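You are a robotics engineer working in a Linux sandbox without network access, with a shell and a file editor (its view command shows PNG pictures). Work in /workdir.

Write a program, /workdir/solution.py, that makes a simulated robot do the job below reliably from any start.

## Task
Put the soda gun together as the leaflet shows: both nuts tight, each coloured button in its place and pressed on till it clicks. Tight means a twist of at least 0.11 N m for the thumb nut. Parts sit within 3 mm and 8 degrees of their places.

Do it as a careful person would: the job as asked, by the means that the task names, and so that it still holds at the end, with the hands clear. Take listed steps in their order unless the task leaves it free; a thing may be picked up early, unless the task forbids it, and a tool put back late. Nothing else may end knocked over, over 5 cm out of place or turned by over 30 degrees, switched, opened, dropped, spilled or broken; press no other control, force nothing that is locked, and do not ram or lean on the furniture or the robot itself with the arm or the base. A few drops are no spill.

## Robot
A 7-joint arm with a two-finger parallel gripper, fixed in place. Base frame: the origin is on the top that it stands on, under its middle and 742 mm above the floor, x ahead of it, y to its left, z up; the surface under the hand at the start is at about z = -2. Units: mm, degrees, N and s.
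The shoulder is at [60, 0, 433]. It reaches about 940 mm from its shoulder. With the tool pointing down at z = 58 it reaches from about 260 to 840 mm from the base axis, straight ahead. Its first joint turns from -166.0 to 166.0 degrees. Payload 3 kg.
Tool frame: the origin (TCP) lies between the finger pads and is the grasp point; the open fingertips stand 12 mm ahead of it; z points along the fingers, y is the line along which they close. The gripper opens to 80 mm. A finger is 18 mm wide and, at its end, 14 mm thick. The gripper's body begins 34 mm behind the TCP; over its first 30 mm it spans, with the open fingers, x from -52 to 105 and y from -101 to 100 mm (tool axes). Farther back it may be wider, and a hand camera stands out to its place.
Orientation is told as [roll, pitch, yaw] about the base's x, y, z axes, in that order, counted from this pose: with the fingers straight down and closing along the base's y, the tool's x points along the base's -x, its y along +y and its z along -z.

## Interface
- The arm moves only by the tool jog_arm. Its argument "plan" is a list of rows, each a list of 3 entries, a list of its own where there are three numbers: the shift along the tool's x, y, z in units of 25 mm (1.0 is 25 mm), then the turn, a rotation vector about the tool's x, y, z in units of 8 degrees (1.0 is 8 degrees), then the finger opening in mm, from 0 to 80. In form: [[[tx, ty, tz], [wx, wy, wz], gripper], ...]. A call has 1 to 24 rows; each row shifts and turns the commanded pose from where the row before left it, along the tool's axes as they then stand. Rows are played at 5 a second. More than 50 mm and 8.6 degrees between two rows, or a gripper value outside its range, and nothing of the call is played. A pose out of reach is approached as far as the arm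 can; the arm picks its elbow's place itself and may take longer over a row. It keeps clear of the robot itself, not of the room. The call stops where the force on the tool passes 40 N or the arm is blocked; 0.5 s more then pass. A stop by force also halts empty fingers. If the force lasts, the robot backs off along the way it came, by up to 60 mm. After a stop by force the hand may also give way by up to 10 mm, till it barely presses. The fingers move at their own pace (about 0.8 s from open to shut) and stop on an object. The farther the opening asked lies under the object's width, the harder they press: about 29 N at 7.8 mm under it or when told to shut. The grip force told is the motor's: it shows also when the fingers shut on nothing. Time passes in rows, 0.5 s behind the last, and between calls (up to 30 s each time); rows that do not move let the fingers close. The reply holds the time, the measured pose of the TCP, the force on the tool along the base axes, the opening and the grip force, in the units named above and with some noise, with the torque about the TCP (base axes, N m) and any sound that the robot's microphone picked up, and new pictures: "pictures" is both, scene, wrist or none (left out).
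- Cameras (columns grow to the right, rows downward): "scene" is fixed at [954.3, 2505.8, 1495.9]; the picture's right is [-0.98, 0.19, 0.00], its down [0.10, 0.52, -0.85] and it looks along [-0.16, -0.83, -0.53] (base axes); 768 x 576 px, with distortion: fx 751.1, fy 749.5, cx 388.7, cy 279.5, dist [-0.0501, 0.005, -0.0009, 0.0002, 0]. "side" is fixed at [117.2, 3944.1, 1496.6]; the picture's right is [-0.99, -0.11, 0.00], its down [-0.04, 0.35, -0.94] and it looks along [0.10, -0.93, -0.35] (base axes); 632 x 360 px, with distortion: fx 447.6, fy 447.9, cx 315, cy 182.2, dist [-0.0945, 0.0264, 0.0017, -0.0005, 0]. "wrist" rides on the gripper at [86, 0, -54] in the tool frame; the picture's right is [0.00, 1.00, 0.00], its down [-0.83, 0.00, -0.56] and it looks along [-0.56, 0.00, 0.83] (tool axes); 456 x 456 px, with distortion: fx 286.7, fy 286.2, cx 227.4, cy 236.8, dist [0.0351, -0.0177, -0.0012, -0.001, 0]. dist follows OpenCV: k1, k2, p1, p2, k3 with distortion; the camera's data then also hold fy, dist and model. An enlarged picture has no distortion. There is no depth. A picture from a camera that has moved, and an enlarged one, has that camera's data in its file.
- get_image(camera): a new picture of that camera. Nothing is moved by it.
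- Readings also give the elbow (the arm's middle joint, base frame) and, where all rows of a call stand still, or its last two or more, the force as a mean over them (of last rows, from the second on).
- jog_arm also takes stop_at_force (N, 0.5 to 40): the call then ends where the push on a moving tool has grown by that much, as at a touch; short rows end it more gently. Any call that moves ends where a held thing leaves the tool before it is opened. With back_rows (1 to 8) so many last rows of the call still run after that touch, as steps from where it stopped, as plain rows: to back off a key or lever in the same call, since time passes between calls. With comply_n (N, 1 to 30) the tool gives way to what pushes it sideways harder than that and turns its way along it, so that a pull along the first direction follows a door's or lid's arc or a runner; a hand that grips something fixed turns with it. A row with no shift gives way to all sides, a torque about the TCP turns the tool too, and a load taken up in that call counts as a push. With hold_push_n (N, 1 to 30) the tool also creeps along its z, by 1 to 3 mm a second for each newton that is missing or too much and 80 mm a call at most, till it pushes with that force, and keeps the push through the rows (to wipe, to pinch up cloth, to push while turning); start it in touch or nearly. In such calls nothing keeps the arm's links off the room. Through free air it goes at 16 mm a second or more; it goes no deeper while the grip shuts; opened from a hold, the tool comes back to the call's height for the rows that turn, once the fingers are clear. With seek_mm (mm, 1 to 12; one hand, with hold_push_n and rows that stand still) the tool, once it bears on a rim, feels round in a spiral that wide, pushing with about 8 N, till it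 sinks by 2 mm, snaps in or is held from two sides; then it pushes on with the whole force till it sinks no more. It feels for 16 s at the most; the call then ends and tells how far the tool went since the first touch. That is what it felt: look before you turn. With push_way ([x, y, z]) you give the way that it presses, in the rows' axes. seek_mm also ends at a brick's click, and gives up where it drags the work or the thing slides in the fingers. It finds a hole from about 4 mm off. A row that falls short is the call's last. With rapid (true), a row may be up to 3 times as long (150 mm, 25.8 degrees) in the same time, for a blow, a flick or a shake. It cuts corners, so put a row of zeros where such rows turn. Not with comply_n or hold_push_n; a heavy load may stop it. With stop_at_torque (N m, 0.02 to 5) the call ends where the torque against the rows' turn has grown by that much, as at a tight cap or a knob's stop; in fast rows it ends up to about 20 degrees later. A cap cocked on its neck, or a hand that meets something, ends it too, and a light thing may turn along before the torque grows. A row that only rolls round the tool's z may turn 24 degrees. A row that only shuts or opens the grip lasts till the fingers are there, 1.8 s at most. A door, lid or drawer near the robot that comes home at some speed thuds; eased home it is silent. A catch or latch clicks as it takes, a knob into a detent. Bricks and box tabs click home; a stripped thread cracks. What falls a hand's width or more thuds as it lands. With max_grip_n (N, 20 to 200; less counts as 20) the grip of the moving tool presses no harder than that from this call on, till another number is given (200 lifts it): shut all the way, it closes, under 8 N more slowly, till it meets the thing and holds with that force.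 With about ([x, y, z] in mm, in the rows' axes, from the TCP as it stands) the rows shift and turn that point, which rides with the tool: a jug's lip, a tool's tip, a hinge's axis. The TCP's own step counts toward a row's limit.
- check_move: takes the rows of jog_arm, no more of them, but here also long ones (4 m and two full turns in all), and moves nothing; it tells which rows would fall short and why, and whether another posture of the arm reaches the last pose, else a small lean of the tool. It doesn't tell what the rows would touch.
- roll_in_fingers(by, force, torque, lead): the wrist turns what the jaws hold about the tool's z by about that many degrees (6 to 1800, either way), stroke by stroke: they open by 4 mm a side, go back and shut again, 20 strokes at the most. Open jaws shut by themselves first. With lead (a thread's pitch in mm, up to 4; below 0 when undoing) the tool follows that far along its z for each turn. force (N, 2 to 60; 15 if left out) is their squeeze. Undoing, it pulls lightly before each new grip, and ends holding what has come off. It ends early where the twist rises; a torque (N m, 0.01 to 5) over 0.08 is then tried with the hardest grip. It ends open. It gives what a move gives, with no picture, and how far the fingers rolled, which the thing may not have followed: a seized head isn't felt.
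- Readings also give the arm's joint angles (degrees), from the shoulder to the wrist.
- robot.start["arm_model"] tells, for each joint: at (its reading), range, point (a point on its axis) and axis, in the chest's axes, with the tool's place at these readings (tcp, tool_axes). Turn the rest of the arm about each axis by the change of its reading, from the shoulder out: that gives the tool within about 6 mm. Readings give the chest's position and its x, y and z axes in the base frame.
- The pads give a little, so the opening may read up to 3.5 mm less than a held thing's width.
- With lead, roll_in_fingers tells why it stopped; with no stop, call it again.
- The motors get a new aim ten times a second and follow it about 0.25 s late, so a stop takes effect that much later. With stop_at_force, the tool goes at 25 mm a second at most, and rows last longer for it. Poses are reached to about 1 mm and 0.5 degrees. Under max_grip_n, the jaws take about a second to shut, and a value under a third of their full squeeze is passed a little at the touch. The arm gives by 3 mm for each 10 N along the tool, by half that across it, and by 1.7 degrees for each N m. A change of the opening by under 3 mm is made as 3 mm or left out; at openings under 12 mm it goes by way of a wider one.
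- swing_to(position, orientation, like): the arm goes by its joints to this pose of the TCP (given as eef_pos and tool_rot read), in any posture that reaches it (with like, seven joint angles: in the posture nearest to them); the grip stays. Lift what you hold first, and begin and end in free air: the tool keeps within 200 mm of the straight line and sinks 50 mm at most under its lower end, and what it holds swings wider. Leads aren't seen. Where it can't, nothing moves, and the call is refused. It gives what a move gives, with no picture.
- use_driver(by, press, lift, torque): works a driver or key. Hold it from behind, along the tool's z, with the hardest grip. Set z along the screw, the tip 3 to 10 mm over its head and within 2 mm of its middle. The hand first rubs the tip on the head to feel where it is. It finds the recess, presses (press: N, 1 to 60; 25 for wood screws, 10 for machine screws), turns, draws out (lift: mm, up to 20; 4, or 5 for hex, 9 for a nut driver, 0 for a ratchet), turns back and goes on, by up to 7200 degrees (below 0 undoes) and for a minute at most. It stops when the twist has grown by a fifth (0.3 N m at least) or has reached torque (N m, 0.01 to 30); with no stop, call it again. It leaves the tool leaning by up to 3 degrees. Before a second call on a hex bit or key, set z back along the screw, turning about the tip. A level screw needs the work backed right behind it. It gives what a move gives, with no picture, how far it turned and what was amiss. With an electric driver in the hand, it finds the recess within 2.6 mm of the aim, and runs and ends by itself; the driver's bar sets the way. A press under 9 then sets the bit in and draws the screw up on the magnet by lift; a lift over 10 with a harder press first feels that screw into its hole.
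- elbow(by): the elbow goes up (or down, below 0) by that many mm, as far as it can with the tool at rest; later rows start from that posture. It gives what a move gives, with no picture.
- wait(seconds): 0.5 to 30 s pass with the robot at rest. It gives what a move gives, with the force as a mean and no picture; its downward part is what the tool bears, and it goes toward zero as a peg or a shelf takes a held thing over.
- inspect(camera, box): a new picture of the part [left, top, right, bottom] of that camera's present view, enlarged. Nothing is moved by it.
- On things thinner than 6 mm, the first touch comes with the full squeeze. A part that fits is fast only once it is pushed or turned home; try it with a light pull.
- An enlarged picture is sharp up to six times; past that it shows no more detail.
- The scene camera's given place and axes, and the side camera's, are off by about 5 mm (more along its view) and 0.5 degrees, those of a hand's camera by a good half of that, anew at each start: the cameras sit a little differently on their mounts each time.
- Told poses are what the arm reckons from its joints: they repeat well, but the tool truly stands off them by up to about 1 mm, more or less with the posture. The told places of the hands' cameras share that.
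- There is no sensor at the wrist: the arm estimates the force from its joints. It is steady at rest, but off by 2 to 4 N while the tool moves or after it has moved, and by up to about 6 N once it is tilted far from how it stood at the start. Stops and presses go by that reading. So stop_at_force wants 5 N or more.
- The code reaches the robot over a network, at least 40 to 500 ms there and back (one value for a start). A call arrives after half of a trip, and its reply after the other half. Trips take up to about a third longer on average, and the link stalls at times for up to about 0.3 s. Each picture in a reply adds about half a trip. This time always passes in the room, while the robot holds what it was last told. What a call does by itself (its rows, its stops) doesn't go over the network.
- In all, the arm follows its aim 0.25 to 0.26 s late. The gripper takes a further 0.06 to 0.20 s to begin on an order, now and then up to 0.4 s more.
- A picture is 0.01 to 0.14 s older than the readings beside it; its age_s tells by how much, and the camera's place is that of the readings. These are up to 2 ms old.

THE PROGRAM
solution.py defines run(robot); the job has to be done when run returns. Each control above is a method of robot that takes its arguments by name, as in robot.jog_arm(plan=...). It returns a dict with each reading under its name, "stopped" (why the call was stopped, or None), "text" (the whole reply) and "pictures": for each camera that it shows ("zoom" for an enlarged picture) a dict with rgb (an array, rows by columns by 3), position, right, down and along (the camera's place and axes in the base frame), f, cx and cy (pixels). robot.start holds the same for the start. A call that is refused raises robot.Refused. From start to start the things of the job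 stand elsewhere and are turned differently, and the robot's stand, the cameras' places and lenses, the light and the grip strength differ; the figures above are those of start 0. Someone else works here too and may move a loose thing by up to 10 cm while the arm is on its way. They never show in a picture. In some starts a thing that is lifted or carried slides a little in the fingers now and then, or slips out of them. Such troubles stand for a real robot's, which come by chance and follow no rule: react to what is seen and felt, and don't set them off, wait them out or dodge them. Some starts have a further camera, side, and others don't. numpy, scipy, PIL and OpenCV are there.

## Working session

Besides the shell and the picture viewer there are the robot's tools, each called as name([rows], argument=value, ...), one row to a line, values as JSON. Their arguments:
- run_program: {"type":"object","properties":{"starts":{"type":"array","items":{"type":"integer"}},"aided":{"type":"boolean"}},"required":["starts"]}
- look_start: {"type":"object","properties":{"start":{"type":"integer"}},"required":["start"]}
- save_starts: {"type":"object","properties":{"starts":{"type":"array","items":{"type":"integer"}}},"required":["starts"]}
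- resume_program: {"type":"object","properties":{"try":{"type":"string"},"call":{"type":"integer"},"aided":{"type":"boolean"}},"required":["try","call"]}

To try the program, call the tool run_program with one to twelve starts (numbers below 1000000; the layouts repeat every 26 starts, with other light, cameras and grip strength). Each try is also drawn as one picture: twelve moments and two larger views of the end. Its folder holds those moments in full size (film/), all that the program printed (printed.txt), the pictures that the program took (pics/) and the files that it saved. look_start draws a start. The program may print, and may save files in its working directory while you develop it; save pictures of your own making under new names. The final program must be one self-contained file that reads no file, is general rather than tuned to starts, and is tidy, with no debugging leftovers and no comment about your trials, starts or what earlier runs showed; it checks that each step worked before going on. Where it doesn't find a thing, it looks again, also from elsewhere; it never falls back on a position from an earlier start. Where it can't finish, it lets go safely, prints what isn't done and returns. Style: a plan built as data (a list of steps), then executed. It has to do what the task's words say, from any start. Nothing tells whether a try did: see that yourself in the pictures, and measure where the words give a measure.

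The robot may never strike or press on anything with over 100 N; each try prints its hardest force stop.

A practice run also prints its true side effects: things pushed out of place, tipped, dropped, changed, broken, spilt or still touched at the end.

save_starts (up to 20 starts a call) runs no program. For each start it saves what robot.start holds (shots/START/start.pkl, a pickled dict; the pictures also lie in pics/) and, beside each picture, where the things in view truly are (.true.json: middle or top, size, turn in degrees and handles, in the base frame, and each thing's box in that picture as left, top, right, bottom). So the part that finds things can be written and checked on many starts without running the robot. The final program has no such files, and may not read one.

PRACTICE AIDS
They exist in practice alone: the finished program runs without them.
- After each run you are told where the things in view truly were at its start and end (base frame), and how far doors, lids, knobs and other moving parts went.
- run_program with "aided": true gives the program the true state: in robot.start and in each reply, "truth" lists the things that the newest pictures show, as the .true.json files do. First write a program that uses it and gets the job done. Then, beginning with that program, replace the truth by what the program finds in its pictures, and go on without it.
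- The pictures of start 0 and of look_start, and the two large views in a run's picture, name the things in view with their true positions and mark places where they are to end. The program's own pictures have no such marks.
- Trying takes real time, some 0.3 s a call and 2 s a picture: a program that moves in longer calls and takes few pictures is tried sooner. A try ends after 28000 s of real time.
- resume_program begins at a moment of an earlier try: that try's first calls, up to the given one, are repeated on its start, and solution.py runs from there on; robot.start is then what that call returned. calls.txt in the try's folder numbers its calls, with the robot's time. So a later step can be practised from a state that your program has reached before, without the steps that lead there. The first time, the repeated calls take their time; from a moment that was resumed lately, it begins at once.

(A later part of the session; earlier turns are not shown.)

```bash
cd /workdir && cat src/10_head.py src/20_geometry.py src/40_arm.py
```

```text
"""Puts the soda gun together as its leaflet shows: valves, button plate, thumb nuts, buttons.

Everything is found with the hand camera, by laying the known shapes on the edges in its pictures.
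Units are mm, degrees and N. A pose of the hand is [x, y, z, yaw, tilt]; the tilt is a turn about
the line along which the fingers close, and raises the camera where it is positive.
The gun's frame lies on its top, amid the six bores: x points to the nozzle, y to the label.
"""
import heapq
from contextlib import suppress
from dataclasses import dataclass, replace
from functools import lru_cache
from itertools import combinations, product

import cv2
import numpy as np
from numpy.lib.stride_tricks import sliding_window_view
from numpy.linalg import norm
from scipy.optimize import least_squares, linear_sum_assignment
from scipy.spatial.transform import Rotation

# ---------------------------------------------------------------- geometry

X, Y, Z = np.eye(3)
FINGERS_DOWN = np.diag([-1.0, 1.0, -1.0])


class Trouble(Exception):
    """Something did not go as planned; the step may be tried again."""


class NoWay(Trouble):
    """No clear path was found; the hand is still in free air."""


def turn(vector):
    return Rotation.from_rotvec(vector, degrees=True).as_matrix()


def unit(vectors):
    return vectors / np.maximum(norm(vectors, axis=-1, keepdims=True), 1e-9)


def wrap(angle, low=-180.0):
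    return (angle - low) % 360 + low


def bearing(vector):
    return np.degrees(np.arctan2(vector[..., 1], vector[..., 0]))


def heading(angle):
    angle = np.radians(angle)
    return np.stack([np.cos(angle), np.sin(angle), np.zeros_like(angle)], -1)


def hand_axes(yaw, tilt):
    return turn(np.multiply.outer(yaw, Z)) @ FINGERS_DOWN @ turn(np.multiply.outer(tilt, Y))


def shifted(poses, shift):
    return np.concatenate([poses[..., :3] + shift, poses[..., 3:]], -1)


def stations(stops, spacing):
    """The stops, with rows put between them so that no value changes by more than its spacing."""
    return np.concatenate([np.linspace(one, other, int(np.abs((other - one) / spacing).max()) + 2)
                           for one, other in zip(stops, stops[1:])])


@dataclass
class Frame:
    """An upright frame."""
    origin: np.ndarray
    yaw: float

    def along(self, vectors):
        return np.asarray(vectors, float) @ turn(self.yaw * Z).T

    def at(self, points):
        return self.origin + self.along(points)

    def local(self, points):
        return (points - self.origin) @ turn(self.yaw * Z)

    def edges(self, edges):
        return self.at(edges[0]), self.along(edges[1])

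    def solids(self, solids):
        return [solid.moved(self.origin, turn(self.yaw * Z)) for solid in solids]


@dataclass
class Solid:
    """A box; a radius rounds the edges along its z, as far as to make it a cylinder."""
    middle: np.ndarray
    axes: np.ndarray
    half: np.ndarray
    radius: float = 0.0

    def moved(self, place, axes):
        return Solid(place + axes @ self.middle, axes @ self.axes, self.half, self.radius)

    def skin(self, spacing=np.inf):
        """Points on its faces; without a spacing, its corners."""
        ticks = [np.linspace(-half, half, int(2 * half / spacing) + 2) for half in self.half]
        points = np.array(list(product(*ticks)))
        return self.middle + points[(np.abs(points) == self.half).any(1)] @ self.axes.T

    def distance(self, points):
        x, y, z = np.moveaxis(np.abs((points - self.middle) @ self.axes) - self.half, -1, 0)
        return beyond(beyond(x + self.radius, y + self.radius) - self.radius, z)


def beyond(one, other):
    """The distance from a corner, given the distances from its two faces."""
    return np.where((one > 0) & (other > 0), np.sqrt(one ** 2 + other ** 2), np.maximum(one, other))


def box(*spans):
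    low, high = np.sort(np.array(spans, float)).T
    return Solid((low + high) / 2, np.eye(3), (high - low) / 2)


def axes_about(axis, toward=(0.6, 0.7, 0.4)):
    """Axes with z along the axis, and x leaning toward the other direction."""
    across = unit(np.cross(axis, np.add(toward, (1e-3, 2e-3, 0))))
    return np.stack([np.cross(across, axis), across, axis], 1)


def rod(start, end, radius):
    start, end = np.array(start, float), np.array(end, float)
    half = np.array([radius, radius, norm(end - start) / 2])
    return Solid((start + end) / 2, axes_about(unit(end - start)), half, radius)


def clearance(points, solids, enough=100.0):
    """How far each point is from the nearest solid, but no more than enough."""
    cloud = points.reshape(-1, 3)
    low, high = cloud.min(0), cloud.max(0)
    gaps = np.full(points.shape[:-1], enough)
    for solid in solids:
        if norm(solid.middle - solid.middle.clip(low, high)) < norm(solid.half) + enough:
            gaps = np.minimum(gaps, solid.distance(points))
    return gaps


def choices(*ranges):
    """Every combination of the values, as one array for each range."""
    return np.array(list(product(*ranges)), float).T


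def circle(centre, radius, count=24):
    """Edges are pairs of points and tangents; these run counterclockwise."""
    angles = np.arange(count) * 360 / count
    return centre + radius * heading(angles), heading(angles + 90)


def line(start, end, count=16):
    start, end = np.array(start, float), np.array(end, float)
    shares = (np.arange(count)[:, None] + 0.5) / count
    return start + shares * (end - start), np.tile(unit(end - start), (count, 1))


def joined(edges):
    return tuple(np.concatenate(column) for column in zip(*edges))


def rectangle(left, right, near, far, z=0.0, count=16):
    corners = [(left, near, z), (right, near, z), (right, far, z), (left, far, z)]
    return joined([line(corners[i - 1], corners[i], count) for i in range(4)])


# ---------------------------------------------------------------- the arm

SHOULDER = np.array([60.0, 0.0, 433.0])
UPPER_ARM, FOREARM = 326.6, 392.8
LEVERS = np.array([1, 1, 1, 0.7, 0.4, 0.4, 0.15])  # how much each joint moves the hand
STAND = [box((-205, 140), (-135, 210), (78, 100)), rod((0, 0, 0), (0, 0, 80), 105),
         box((-90, 135), (-92, 92), (100, 200)), rod((60, 0, 200), (60, 0, 350), 70)]
PALM = [box((-19, 19), (-101, 101), (-60, -34)), box((-24, 24), (-101, 101), (-100, -60)),
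        box((-52, -19), (-16, 16), (-86, -50)), box((73, 108), (-14, 14), (-88, -52)),
        box((24, 73), (-14, 14), (-108, -72))]


def fingers(opening):
    """Pads and shanks in the tool's frame."""
    return [box((-half, half), side * (opening / 2 + np.array(across)), along) for side in (-1, 1)
            for half, across, along in ((9, (0, 14), (-6, 12)), (10, (3, 20), (-17, -6)),
                                        (10.5, (6, 26), (-34, -17)))]


def poses_for(target, point, yaw, tilt):
    """The poses that bring a point, given in the tool's frame, to the target."""
    place = target - np.einsum("...ij,...j", hand_axes(yaw, tilt), point)
    return np.concatenate([place, np.stack([yaw, tilt], -1)], -1)


def view_poses(target, distance, yaw, tilt):
    """The poses that have the target in the middle of the camera's view."""
    in_view = CAMERA_PLACE + np.multiply.outer(distance, CAMERA_AXES[:, 2])
    return poses_for(target, in_view, yaw, tilt)


def eyes_at(poses):
    return poses[:, :3] + hand_axes(poses[:, 3], poses[:, 4]) @ CAMERA_PLACE


def strain(poses):
    """Roughly how awkward each pose is for the arm; infinite where it is surely out of reach."""
    pointing = hand_axes(poses[:, 3], poses[:, 4])[..., 2]
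    flange = poses[:, :3] - 207 * pointing - SHOULDER
    outward, side = heading(bearing(flange)), heading(bearing(flange) + 90)
    wrist = flange + 88 * unit(np.cross(side, pointing))
    span = norm(wrist, axis=1)

    def pitch(vectors):
        return np.degrees(np.arctan2((vectors * outward).sum(1), -vectors[:, 2]))

    cosine = (span ** 2 + FOREARM ** 2 - UPPER_ARM ** 2) / (2 * span * FOREARM)
    fold = np.arccos(cosine.clip(-1, 1))
    bend = pitch(wrist) - np.degrees(fold) - 12 - pitch(pointing)
    twist = wrap(poses[:, 3] - bearing(flange), -132)
    lean = np.degrees(np.arcsin((pointing * side).sum(1)))
    costs = sum(np.interp(value, limits, (3, 0, 0, 3), 8, 8) for value, limits in (
        (span, (245, 310, 670, 714)), (bend, (-26, -10, 150, 170)), (lean, (-53, -5, 5, 53)),
        (twist, (-100, -70, 165, 195)), ((wrist * outward).sum(1), (150, 200, 800, 900))))
    return np.where(span < 730, costs.clip(0, 10), np.inf)


class Linkage:
    """The arm's joints, as the robot describes them. Postures are rows of joint angles."""

    def __init__(self, start):
        self.model = {key: np.array(value, float) for key, value in start["arm_model"].items()}
        self.chest = np.array(start["chest position"], float)
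        self.low, self.high = (self.model["range"] + [4, -4]).T

    def frames(self, postures):
        """The tool's place and axes, and a point and the direction of each joint's axis."""
        model, shift, pivots, hinges = self.model, self.chest, [], []
        axes = np.tile(np.eye(3), (len(postures), 1, 1))
        turns = (postures - model["at"]).T
        for angles, point, axis in zip(turns, model["point"], unit(model["axis"])):
            pivots.append(shift + axes @ point)
            hinges.append(axes @ axis)
            axes = axes @ turn(np.outer(angles, axis))
            shift = pivots[-1] - axes @ point
        return (shift + axes @ model["tcp"], axes @ model["tool_axes"].T,
                np.stack(pivots, 1), np.stack(hinges, 1))

    def solve(self, pose, postures):
        """The postures that reach the pose, as far as they are found from the given ones."""
        goal = hand_axes(*pose[3:])
        for _ in range(30 if len(postures) else 0):
            place, axes, pivots, hinges = self.frames(postures)
            spin = Rotation.from_matrix(goal @ axes.transpose(0, 2, 1)).as_rotvec()
            miss = np.c_[(pose[:3] - place) / 300, spin]
            there = norm(miss, axis=1) < 1e-3
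            slopes = np.concatenate([np.cross(hinges, place[:, None] - pivots) / 300, hinges], 2)
            slopes[(postures <= self.low) | (postures >= self.high)] *= 0.2
            damped = slopes.transpose(0, 2, 1) @ slopes + 1e-3 * np.eye(6)
            steps = np.degrees(slopes @ np.linalg.solve(damped, miss[..., None]))[..., 0]
            steps /= np.maximum(np.abs(steps).max(1, keepdims=True) / 25, 1)
            postures = (postures + steps).clip(self.low, self.high)
            if there.all():
                break
        return postures[there] if len(postures) else postures

    def postures_for(self, pose):
        """Postures that reach the pose, with the elbow and the wrist turned in various ways."""
        way = bearing(pose[:3] - 207 * hand_axes(*pose[3:])[:, 2] - SHOULDER)
        seeds = [[way - elbow, 30, elbow, 125, wrist, 30,
                  wrap(way - pose[3] - wrist, self.low[6] - 15)]
                 for elbow, wrist in product((0, -35, 35), (0, -80, 80, -155, 155))]
        return self.solve(pose, np.clip(seeds, self.low, self.high))

    def discomfort(self, postures):
        cramp = (12 - np.minimum(postures - self.low, self.high - postures)).clip(0).sum(1)
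        return np.abs(postures[:, 2]) + np.abs(postures[:, 4]) / 2 + 5 * cramp


class Arm:
    """Moves the hand along straight lines, and keeps its readings."""

    def __init__(self, robot):
        self.robot = robot
        self.lens = robot.start["pictures"]["wrist"]
        self.linkage = Linkage(robot.start)
        self.mount = np.zeros(6)
        self.heard = ""
        self.note(robot.start)
        self.opening = float(np.clip(self.width, 0, 80))

    def note(self, reply, aim=None):
        """Keeps a reply's readings. aim: where the call was to end, if nothing stopped it."""
        self.reply = reply
        self.place = np.array(reply["eef_pos"], float)
        self.axes = Rotation.from_euler("xyz", reply["tool_rot"], degrees=True).as_matrix()
        self.axes = self.axes @ FINGERS_DOWN
        self.joints = np.array(reply["joint angles"], float)
        self.width = reply["width"]
        self.heard += "".join(row for row in reply["text"].splitlines() if row.startswith("heard"))
        self.aim_place, self.aim_axes = aim or (self.place, self.axes)

    @property
    def pose(self):
        tilt = np.degrees(np.arctan2(self.axes[2, 0], -self.axes[2, 2]))
        return np.r_[self.place, bearing(self.axes[:, 1]) - 90, tilt]

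    def rows(self, poses, step, swing=7.5):
        """The rows that lead through the poses, by at most step mm and swing degrees each."""
        rows, place, axes = [], self.aim_place, self.aim_axes
        start = np.r_[place, self.pose[3:]]
        for end in poses:
            end = np.r_[end[:3], wrap(end[3], start[3] - 180), end[4]]
            change = end - start
            count = int(max(norm(change[:3]) / step, norm(change[3:]) / swing)) + 1
            for pose in np.linspace(start, end, count + 1)[1:]:
                new_axes = hand_axes(*pose[3:])
                spin = Rotation.from_matrix(axes.T @ new_axes).as_rotvec(degrees=True)
                spin *= min(1, (swing + 1) / max(norm(spin), 1e-9))
                rows.append([((pose[:3] - place) @ axes / 25).tolist(), (spin / 8).tolist(),
                             self.opening])
                place, axes = pose[:3], axes @ turn(spin)
            start = end
        return rows

    def can_follow(self, poses):
        """Whether the robot itself finds that it can go through the poses from here."""
        return "every row is in reach" in self.robot.check_move(plan=self.rows(poses, 35))["text"]

    def go(self, *poses, step=35.0, **guards):
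        """Goes through the poses; tells whether it got to the last without a stop."""
        rows = self.rows(poses, step)
        for first in range(0, len(rows), 24):
            reply = self.robot.jog_arm(plan=rows[first:first + 24], **guards)
            if reply["stopped"] or "out of reach" in reply["text"]:
                self.note(reply)
                return False
            self.note(reply, (poses[-1][:3], hand_axes(*poses[-1][3:])))
        return True

    def move(self, *poses, **options):
        """Goes through free air, and learns from the miss where the arm's own aim lies."""
        if not self.go(*poses, **options):
            raise Trouble(self.reply["stopped"] or "a pose was out of reach")
        miss = Rotation.from_matrix(self.axes @ self.aim_axes.T).as_rotvec(degrees=True)
        self.aim_place = self.aim_place + 0.4 * (self.place - self.aim_place)
        self.aim_axes = turn(0.4 * miss) @ self.aim_axes

    def swing(self, goal):
        """Goes to these joint angles in nearly straight legs; tells whether the robot would."""
        for longest in (50, 12):
            legs = int(np.abs((goal - self.joints) * LEVERS).max() / longest) + 1
            with suppress(self.robot.Refused):
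                for joints in np.linspace(self.joints, goal, legs + 1)[1:]:
                    self.swing_leg(joints)
                return True
        return False

    def swing_leg(self, joints):
        (place,), (axes,), _, _ = self.linkage.frames(joints[None])
        angles = Rotation.from_matrix(axes @ FINGERS_DOWN).as_euler("xyz", degrees=True)
        reply = self.robot.swing_to(position=place.tolist(), orientation=angles.tolist(),
                                    like=joints.tolist())
        self.note(reply, None if reply["stopped"] else (place, axes))
        if reply["stopped"]:
            raise Trouble(reply["stopped"])

    def hold_still(self, count, **options):
        reply = self.robot.jog_arm(plan=[[[0, 0, 0], [0, 0, 0], self.opening]] * count, **options)
        self.note(reply, None if options or reply["stopped"] else (self.aim_place, self.aim_axes))

    def grip(self, opening):
        self.opening = float(opening)
        self.hold_still(2)

    def twist(self, angle):
        """Turns the hand about its own axis; clockwise from above if the angle is positive."""
        count = int(abs(angle) / 15) + 1
        row = [[0, 0, 0], [0, 0, angle / count / 8], self.opening]
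        self.note(self.robot.jog_arm(plan=[row] * count))
        if self.reply["stopped"]:
            raise Trouble(self.reply["stopped"])

    def roll(self, **options):
        """Turns what is between the fingers; tells whether that ended at the torque asked for."""
        self.note(self.robot.roll_in_fingers(**options))
        self.opening = float(np.clip(self.width, 0, 80))
        return "torque asked" in (self.reply["stopped"] or "")

    def shoot(self, point=None, radius=None):
        """A picture of what lies within radius of the point, or of the whole view."""
        size = self.lens["rgb"].shape[0]
        middle, half = np.full(2, size / 2), size / 2
        if point is not None:
            seen = ((point - self.place) @ self.axes - CAMERA_PLACE) @ CAMERA_AXES - self.mount[:3]
            scale = self.lens["f"] / max(seen[2], 1.0)
            half = np.clip(radius * scale, size / 12, size / 2)
            middle = [self.lens["cx"], self.lens["cy"]] + scale * seen[:2]
            middle = middle.clip(half, size - half)
        area = np.round(np.r_[middle - half, middle + half]).astype(int).tolist()
        self.note(self.robot.wait(seconds=0.5), (self.aim_place, self.aim_axes))
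        shot = Shot(self.robot.inspect(camera="wrist", box=area)["pictures"]["zoom"], self.mount)
        return shot.hide([solid.moved(self.place, self.axes) for solid in fingers(self.width + 2)])
```

```bash
cd /workdir && cat src/50_gun.py src/70_bench.py src/80_scout.py
```

```text
# ---------------------------------------------------------------- finding the gun

GUN_HEIGHT = 70.0
BORES = np.array([[x, y, 0.0] for y in (-13, 13) for x in (27, 0, -27)])
STUDS = np.array([[56.0, 0.0, 0.0], [-56.0, 0.0, 0.0]])
BORE_EDGES = joined([circle(bore, 6.75) for bore in BORES])
LABEL_DOTS = np.array([[x, y, 3 - GUN_HEIGHT] for y in (41, 63) for x in (35, 0, -35)])
BASE_PLATE = box((-170, 100), (-45, 81), (-GUN_HEIGHT, 3 - GUN_HEIGHT))
HOSE = [(-160, 0, -15), (-188, -1, -17), (-200, -18, -21), (-205, -60, -30), (-205, -108, -29),
        (-205, -126, -42), (-205, -128, -70)]
GUN_HEAD = box((-68, 68), (-26, 26), (-29, 0))
GUN_BODY = [GUN_HEAD, rod((-150, 0, -15), (-68, 0, -15), 18),
            box((68, 90), (-17, 17), (-42, 0)), box((90, 106), (-11, 11), (-54, -16)),
            box((-119, -111), (-24, 24), (-67, 3)), box((-126, -104), (-22, 22), (-67, -25)),
            box((-60, 60), (-15, 15), (-67, -29)),
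            *(rod(start, end, 9) for start, end in zip(HOSE, HOSE[1:]))]
GUN_FITTINGS = [BASE_PLATE, rod(HOSE[-1], HOSE[-1] + 5 * Z, 16),
                *(rod(stud, stud + 15 * Z, 2.5) for stud in STUDS)]


def spot_gun(shot, level):
    """The gun's frame, but for half a turn, from six black spots on a dark face; or None."""
    grey = shot.tone.mean(2)
    bore = 13.5 * shot.focal / (shot.eye[2] - level)
    reach = int(round(0.8 * bore))
    ring = cv2.circle(np.zeros((2 * reach + 1,) * 2, np.uint8), (reach, reach), reach, 1)
    darker = cv2.GaussianBlur(grey, (0, 0), bore / 8) < 0.7 * cv2.erode(grey, ring)
    middles = cv2.connectedComponentsWithStats(darker.astype(np.uint8))[3][1:]
    spots = shot.on_level(middles, level)
    found = []
    for one, other in combinations(spots, 2):
        size = norm(one - other) / 26
        if abs(size - 1) < 0.15:
            frame = Frame((one + other) / 2, bearing(one - other) + 90)
            gaps = norm(frame.at(size * BORES)[:, None] - spots, axis=2)
            shade = shot.colours(frame.at([[x, 0, 0] for x in (-40, -13, 13, 40)])).mean()
            if gaps.min(1).max() < 4 and shade < 105:
                six = spots[gaps.argmin(1)]
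                found.append((shade, Frame(six.mean(0), bearing(BORES[:, 0] @ six))))
    return min(found, key=lambda entry: entry[0])[1] if found else None


def label_contrast(shot, gun):
    """How much brighter the label's dots are than the black between them."""
    between = [[x, y, LABEL_DOTS[0, 2]] for y in (41, 63) for x in (-49, -17, 17, 49)]
    return (np.median(shot.colours(gun.at(LABEL_DOTS)).max(1))
            - np.median(shot.colours(gun.at(between)).max(1)))


def fit_mount(shots, gun):
    """The camera's mount and the gun's frame that fit pictures of the bores from all sides."""
    def bores(values, shot):
        shot.remount(values[:6])
        return Frame(values[6:9], values[9]).edges(BORE_EDGES)

    sightings = []
    for shot in shots:
        seen = spot_gun(shot, gun.origin[2])
        if seen:
            seen.yaw = gun.yaw + wrap(2 * (seen.yaw - gun.yaw)) / 2
            values, _ = fit(lambda v, _: Frame(v[:3], v[3]).edges(BORE_EDGES),
                            np.r_[seen.origin, seen.yaw], [shot], (3, 1), [10, 10, 10, 3], 1)
            sightings.append((shot, shot.pixels(Frame(values[:3], values[3]).at(BORE_EDGES[0]))))
    if len(sightings) < 4:
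        raise Trouble("the bores were not seen from enough sides")
    guess = np.r_[np.zeros(6), gun.origin, gun.yaw]
    slack = np.array([3, 3, 4, 0.3, 0.3, 0.3, 20, 20, 20, 5])
    rough = least_squares(lambda v: np.concatenate(
        [(shot.pixels(bores(v, shot)[0]) - pixels).ravel() / 10 for shot, pixels in sightings]
        + [(v - guess) / slack]), guess, x_scale=slack).x
    values, support = fit(bores, rough, [shot for shot, _ in sightings], (2, 1.5), slack, 1)
    if support < 0.6:
        raise Trouble("the pictures of the gun do not agree")
    return values[:6], Frame(values[6:9], values[9])


# ---------------------------------------------------------------- getting about

PALM_SKIN = np.concatenate([solid.skin(12) for solid in PALM])
# Ever wider ways round: least height, least and greatest radius, share of the tilt that is kept.
DETOURS = ((0, 0, 999, 1), (120, 0, 999, 1), (160, 330, 740, 1), (200, 380, 680, 1),
           (230, 400, 640, 0), (400, 430, 620, 0))


@lru_cache(maxsize=None)
def finger_skin(opening):
    return np.concatenate([solid.skin(5) for solid in fingers(opening)])


def free_sight(point, eyes, solids):
    """How far the lines from the eyes to the point stay from the solids."""
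    rays = point + np.geomspace(14, 300, 30)[:, None] * unit(eyes - point)[..., None, :]
    return clearance(rays, solids).min(-1)


class Bench:
    """What is known to stand where."""

    def __init__(self, gun):
        self.gun = gun
        self.table = Frame(gun.origin - GUN_HEIGHT * Z, gun.yaw)
        self.screens = STAND + gun.solids(GUN_BODY)
        self.furniture = self.table.solids([box((-400, 400), (-500, -230), (0, 300))])
        self.low_things = gun.solids(GUN_FITTINGS)
        self.ledges = gun.solids([BASE_PLATE, GUN_HEAD])
        self.unmapped, self.plate_rest, self.loose, self.fitted = [], [], [], []

    def floor(self, points):
        """The height of the table, or of the highest flat thing, under the points."""
        heights = np.full(points.shape[:-1], self.table.origin[2])
        for ledge in self.ledges + [part.solids[0] for part in self.fitted if part.kind is PLATE]:
            local = (points - ledge.middle) @ ledge.axes
            over = (np.abs(local) < ledge.half)[..., :2].all(-1) & (local[..., 2] > -ledge.half[2])
            heights = np.where(over, heights.clip(ledge.middle[2] + ledge.half[2]), heights)
        return heights

    def add(self, part):
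        """Notes a loose part; where the plate is first seen, its rest is under it."""
        self.loose.append(part)
        if part.kind is PLATE and not self.plate_rest:
            self.plate_rest = [solid.moved(part.middle, part.axes) for solid in PLATE_REST]

    def missing(self):
        """The kinds of which not every part is accounted for."""
        known = [part.kind for part in self.loose + self.fitted]
        return [kind for kind in KINDS if known.count(kind) < kind.count]

    @property
    def large_things(self):
        return self.screens + self.furniture

    def obstacles(self, but=()):
        parts = [solid for part in self.loose + self.fitted if part not in but
                 for solid in part.solids]
        return self.large_things + self.unmapped + self.low_things + self.plate_rest + parts

    def taken(self, kind):
        """Where no loose part of that kind can be; the plate may lie across small things."""
        return self.large_things if kind is PLATE else self.obstacles()


class Pilot:
    """Chooses poses that are clear and within reach, and takes the hand there."""

    def __init__(self, arm, bench):
        self.arm, self.bench = arm, bench
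        self.held = None  # the part between the fingers, in the tool's frame

    def open_wide(self):
        if self.held:
            raise Trouble(f"the {self.held.kind.name} is still in the hand")
        if self.arm.width < 75:
            self.arm.grip(80)

    def hand_room(self, place, axes, obstacles, opening, load=None):
        """How far the hand and its load stay from the obstacles, in each of its places."""
        def placed(points):
            return place[:, None] + points @ axes.transpose(0, 2, 1)

        palm, pads = placed(PALM_SKIN), placed(finger_skin(round(opening)))
        top = self.bench.table.origin[2]
        gaps = [clearance(palm, obstacles, 30) - 2, clearance(pads, obstacles, 30),
                palm[..., 2] - top - 2, 6 * (pads[..., 2] - top)]
        if load:
            gaps.append(clearance(placed(load.skin), obstacles, 30) + 6)
        return np.concatenate(gaps, 1).min(1)

    def room_along(self, path, *conditions):
        """The least of that along straight lines through poses; the last is checked first."""
        def room(poses):
            return self.hand_room(poses[:, :3], hand_axes(*poses[:, 3:].T), *conditions).min()

        at_end = room(path[-1:])
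        return at_end if at_end < 0.5 or len(path) == 1 else room(stations(path, 9))

    def arm_room(self, postures):
        """How far wrist and forearm stay from the table and the large things, in each posture."""
        place, axes, pivots, hinges = self.arm.linkage.frames(postures)
        pointing, wrist, elbow = axes[..., 2], pivots[:, 5], pivots[:, 3]
        links = np.concatenate([np.linspace(place - 137 * pointing, place - 247 * pointing, 4),
                                np.linspace(wrist, elbow, 6),
                                [wrist + 45 * hinges[:, 5], wrist - 45 * hinges[:, 5]]])
        gaps = clearance(links, self.bench.large_things)
        return np.minimum(gaps, links[..., 2] - self.bench.table.origin[2]).min(0) - 58

    def posture_for(self, path):
        """The best posture at the path's first pose from which the arm can follow it, or None."""
        linkage, rated = self.arm.linkage, []
        ends = linkage.postures_for(path[-1])
        if len(ends):
            rooms = self.arm_room(ends)
            costs = linkage.discomfort(ends) + 3 * (20 - rooms).clip(0)
            rated = [ends[index] for index in costs.argsort() if rooms[index] > 0]
        starts = (start for end in rated for start in linkage.solve(path[0], end[None])
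                  if np.abs(start - end).max() < 40 and self.arm_room(start[None])[0] > 0)
        return next(starts, None)

    def route(self, goal, last, detours):
        """Postures that lead to the goal and its posture, by the first detour that is clear."""
        arm, top = self.arm, self.bench.table.origin[2]
        obstacles = self.bench.obstacles() + [box((-2e3, 2e3), (-2e3, 2e3), (top - 200, top + 40))]

        def rooms(postures):
            place, axes, _, _ = arm.linkage.frames(postures)
            hand = self.hand_room(place, axes, obstacles, arm.width, self.held)
            return np.array([hand.min(), self.arm_room(postures).min()])

        ends = np.array([arm.joints, last])
        ample = np.minimum(20, rooms(ends) - 1)
        scant = ample - np.abs(ample) / 2
        for needed, (height, near, far, lean) in product((ample, scant), detours):
            over = np.array([arm.pose, goal]) * [1, 1, 1, 1, lean]
            offsets = over[:, :2] - SHOULDER[:2]
            radii = norm(offsets, axis=1, keepdims=True).clip(near, far)
            over[:, :2] = SHOULDER[:2] + radii * unit(offsets)
            over[:, 2] = over[:, 2].clip(top + height)
            stops = [stop for pose, end in zip(over, ends)
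                     for stop in arm.linkage.solve(pose, end[None]) if np.abs(stop - end).max() > 1]
            if (rooms(stations([ends[0], *stops, last], 2 / LEVERS)) >= needed).all():
                return [*stops, last]
        return []

    def approach(self, paths, costs, room):
        """Goes to the first pose of the best of the paths, and gives that path's index.

        room(index) tells how many mm a path has to spare; the fewer, the more it costs.
        """
        costs = (costs + strain(paths.reshape(-1, 5)).reshape(len(paths), -1).max(1)
                 + np.abs(wrap(paths[:, 0, 3] - self.arm.pose[3])) / 200)
        queue = sorted((cost, True, index) for index, cost in enumerate(costs) if np.isfinite(cost))
        failed, refusals = np.zeros((0, 5)), 0
        while queue and len(failed) < 150:
            cost, unchecked, index = heapq.heappop(queue)
            path = paths[index]
            if (np.abs(failed - path[-1]) < [12, 12, 12, 1, 1]).all(1).any():
                continue
            if unchecked:
                spare = room(index)
                if spare > 0.5:
                    heapq.heappush(queue, (cost + max(20 / spare - 2, 0), False, index))
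                continue
            posture = self.posture_for(path)
            detours = DETOURS[refusals % len(DETOURS):]
            stops = [] if posture is None else self.route(path[0], posture, detours)
            if not all(map(self.arm.swing, stops)):
                refusals += 1
            elif stops and (len(path) == 1 or self.arm.can_follow(path[1:])):
                return index
            failed = np.r_[failed, path[-1:]]
        raise NoWay("no clear way was found")

    def visit(self, poses, costs):
        """Takes the open hand to the best of the poses that are well above the table."""
        obstacles, top = self.bench.obstacles(), self.bench.table.origin[2]
        self.open_wide()
        self.approach(poses[:, None], np.where(poses[:, 2] > top + 70, costs, np.inf),
                      lambda index: self.room_along(poses[[index]], obstacles, 80) - 10)

    def look(self, point, radius, distance, others=(), side=None):
        """A slanting picture of the point, from another direction than the other shots."""
        farther, yaws, tilts = choices((0, 60, 130, 230), range(0, 360, 15), range(-20, 31, 10))
        poses = view_poses(point, distance + farther, yaws, tilts)
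        eyes, wrists = eyes_at(poses), poses[:, :3] - 260 * hand_axes(yaws, tilts)[..., 2]
        ways = unit(eyes - point)
        hidden = (18 - free_sight(point, eyes, self.bench.large_things)).clip(0)
        astray = 50 - clearance(np.array([eyes, wrists]), self.bench.unmapped, 50).min(0)
        costs = farther / 100 + np.abs(tilts) / 15 + hidden / 2 + astray / 10
        for shot in others:
            costs += 8 * (0.7 - norm(ways - unit(shot.eye - point), axis=1)).clip(0)
        if side is not None:
            costs -= 4 * ways @ side
        self.visit(poses, costs)
        return self.snapshot(point, radius)

    def snapshot(self, point, radius):
        """A picture from here, with all ruled out that stands before the point."""
        shot = self.arm.shoot(point, radius)
        ray = point + np.outer((0, 10), unit(shot.eye - point))
        return shot.hide([solid for solid in self.bench.screens
                          if radius > 120 or np.diff(solid.distance(ray))[0] < 0])


# ---------------------------------------------------------------- looking about

COLOURS = {"yellow": (180, 150, 55), "orange": (170, 95, 45), "blue": (55, 75, 150),
           "red": (140, 48, 45), "white": (170, 168, 180), "green": (52, 105, 70)}


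@dataclass(frozen=True)
class Search:
    """Tiles to picture: their middles in the table's frame, their half size, and from how far."""
    tiles: list
    half: tuple
    distance: float


WHOLE_TABLE = Search([(x, y, 0) for row, y in enumerate((-150, 30, 210))
                      for x in (-365, -135, 95, 325)[::(-1) ** row]], (118, 93), 380)
BY_THE_GUN = Search([(x * side - 60, 45 * side, 0) for side in (1, -1) for x in (-110, 0, 110)],
                    (60, 50), 230)
ON_THE_GUN = Search([(0, 0, GUN_HEIGHT)], (70, 30), 230)


def sight_gun(arm):
    """Looks round from high up till the gun is seen; gives its rough frame and a close picture."""
    def swing_to_any(poses):
        postures = np.concatenate([arm.linkage.postures_for(pose) for pose in poses])
        if len(postures):
            arm.swing(postures[arm.linkage.discomfort(postures).round(-1).argmin()])

    arm.opening = 80.0
    arm.move(np.r_[arm.place[:2], max(arm.place[2], 430), arm.pose[3:]])
    first = bearing(arm.place - SHOULDER) + 20
    for way in sorted((25, -45, 80), key=lambda angle: abs(angle - first)) + [50, -10, -80]:
        swing_to_any([np.r_[SHOULDER + 430 * heading(way), way, 24]])
        gun = spot_gun(arm.shoot(), GUN_HEIGHT - 4)
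        if gun:
            swing_to_any(view_poses(gun.origin, distance, bearing(gun.origin - SHOULDER), 30)
                         for distance in (400, 460, 340))
            shot = arm.shoot(gun.origin, 110)
            gun = spot_gun(shot, gun.origin[2])
        if gun:
            return max((Frame(gun.origin, gun.yaw + half) for half in (0, 180)),
                       key=lambda frame: label_contrast(shot, frame)), shot
    raise Trouble("the gun was not found")


def measure_gun(arm):
    """Circles the gun, to learn both where it is and how the camera sits on the hand."""
    gun, shot = sight_gun(arm)
    pilot, shots, way = Pilot(arm, Bench(gun)), [shot], bearing(gun.origin - SHOULDER)
    changes = choices((0, -40, -80), (0, -15, 15), (0, -10, 10, 20))
    for view in ((260, 0, 0), (170, 0, 30), (150, -75, 0), (160, 5, -15), (150, 85, 0),
                 (160, 165, -15), (180, 165, 25), (260, 100, 0)):
        distances, yaws, tilts = (changes.T + view).T
        pilot.visit(view_poses(gun.origin, distances, way + yaws, tilts),
                    [0.1, 0.3, 0.4] @ np.abs(changes))
        shots.append(arm.shoot(gun.origin, 60))
    arm.mount, gun = fit_mount(shots, gun)
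    return gun


class Scout:
    """Finds what stands on the table."""

    def __init__(self, pilot):
        self.pilot, self.bench = pilot, pilot.bench
        self.last_seen = []  # parts that were lost from sight, as they were last known
        self.sweeps = 0

    def map_furniture(self):
        table, shots = self.bench.table, []
        for x, y in ((-150, -210), (130, -210), (220, -20)):
            shots.append(self.pilot.look(table.at([x, y, 0]), 330, 500, side=table.along(Y) / 2))
        self.bench.furniture, self.bench.unmapped = spot_leaflet(shots, table)
        racks = spot_rack(shots, table)
        self.bench.low_things += racks
        self.bench.ledges += racks

    def sweep(self, search):
        """Pictures each tile from two sides; gives what may be missing parts."""
        table = self.bench.table
        side = heading(table.yaw + 90 + 50 * self.sweeps)
        self.sweeps += 1
        tiles = [(point, []) for point in table.at(search.tiles)]
        for way in (1, -1):
            for point, shots in tiles[::way]:
                offset = (point - SHOULDER) * [1, 1, 0]
                excess = norm(offset) - np.clip(norm(offset), 200, 830)
                aim, radius = point + 10 * Z - excess * unit(offset), max(search.half) + 30
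                with suppress(NoWay):
                    shots.append(self.pilot.look(aim, radius, search.distance, shots, way * side))
        return [part for point, shots in tiles if shots
                for part in recognise(shots, Frame(point, table.yaw), search.half,
                                      self.bench.missing(), self.bench)]

    def examine(self, guess):
        """Looks closely from two sides, or three in doubt; notes and tells if a part is there."""
        shots = []

        def look():
            radius = guess.kind.radius
            shots.append(self.pilot.look(guess.middle, 38 + radius, 165 + radius, shots))
            return shots[-1]

        area = Frame(np.r_[guess.middle[:2], self.bench.floor(guess.middle)], 0)
        kinds, reach = ([PLATE], 45) if guess.kind is PLATE else ([VALVE, NUT, BUTTON], 20)
        found = recognise([look(), look()], area, (reach, reach), kinds, self.bench)
        for rank, part in enumerate(found):
            good, reach = GOOD[part.kind], part.kind.radius + 12
            if (part.kind in self.bench.missing() and part.score > good
                    and all(norm(part.middle - rival.middle) > reach for rival in found[:rank])
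                    and (part.score > good + 0.12 or slide(part, look()).score > good - 0.06)):
                part = right_way_up(part, shots) if part.kind is BUTTON and part.stance else part
                self.bench.add(replace(part, colour=colour_round(part.middle, 3, shots)))
                return True
        return False

    def follow_up(self, guesses):
        """Examines the likeliest guesses, till several in a row have come to nothing."""
        misses = []
        for guess in sorted(guesses, key=lambda part: -part.score):
            if (len(misses) < 6 and guess.score > FAINT and guess.kind in self.bench.missing()
                    and guess.keeps_off(self.bench.taken(guess.kind))
                    and all(norm(guess.middle - miss) > 14 for miss in misses)):
                misses.append(guess.middle)
                with suppress(NoWay):
                    if self.examine(guess):
                        misses.clear()

    def take_stock(self):
        """Searches for the missing parts: where they were, round there, then everywhere."""
        lost, self.last_seen = self.last_seen, []
        self.follow_up(lost)
        places = [self.bench.table.local(part.middle) * [1, 1, 0] for part in lost]
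        nearby = Search(places, (130, 130), 380)
        for search in (nearby, WHOLE_TABLE, BY_THE_GUN, ON_THE_GUN):
            if self.bench.missing() and search.tiles:
                self.follow_up(self.sweep(search))

    def lose(self, part, shift=0):
        """Notes that the part is not where it was thought to be, but perhaps shifted from there."""
        if part in self.bench.loose:
            self.bench.loose.remove(part)
        middle = np.r_[part.middle[:2], self.bench.floor(part.middle) + 10] + shift
        self.last_seen.append(replace(part, middle=middle, score=1.0))

    def known(self, kind, colour):
        """The loose parts of that kind; of buttons, the one of that colour."""
        parts = [part for part in self.bench.loose if part.kind is kind]
        if not (colour and parts):
            return parts
        buttons = parts + [part for part in self.bench.fitted if part.kind is kind]
        hues = hue([part.colour for part in buttons])
        gaps = norm(hues[:, None] - hue(list(COLOURS.values())), axis=2)
        wanted = list(COLOURS).index(colour)
        return [buttons[index] for index, match in zip(*linear_sum_assignment(gaps ** 2))
                if match == wanted and gaps[index, match] < 0.65 and index < len(parts)]

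    def find(self, kind, colour):
        """The same, after a search if one is needed."""
        if kind in self.bench.missing():
            self.take_stock()
        if not self.known(kind, colour):
            for doubtful in self.known(kind, None):
                self.lose(doubtful)
            raise Trouble(f"the {kind.name} was not found")
        return self.known(kind, colour)
```

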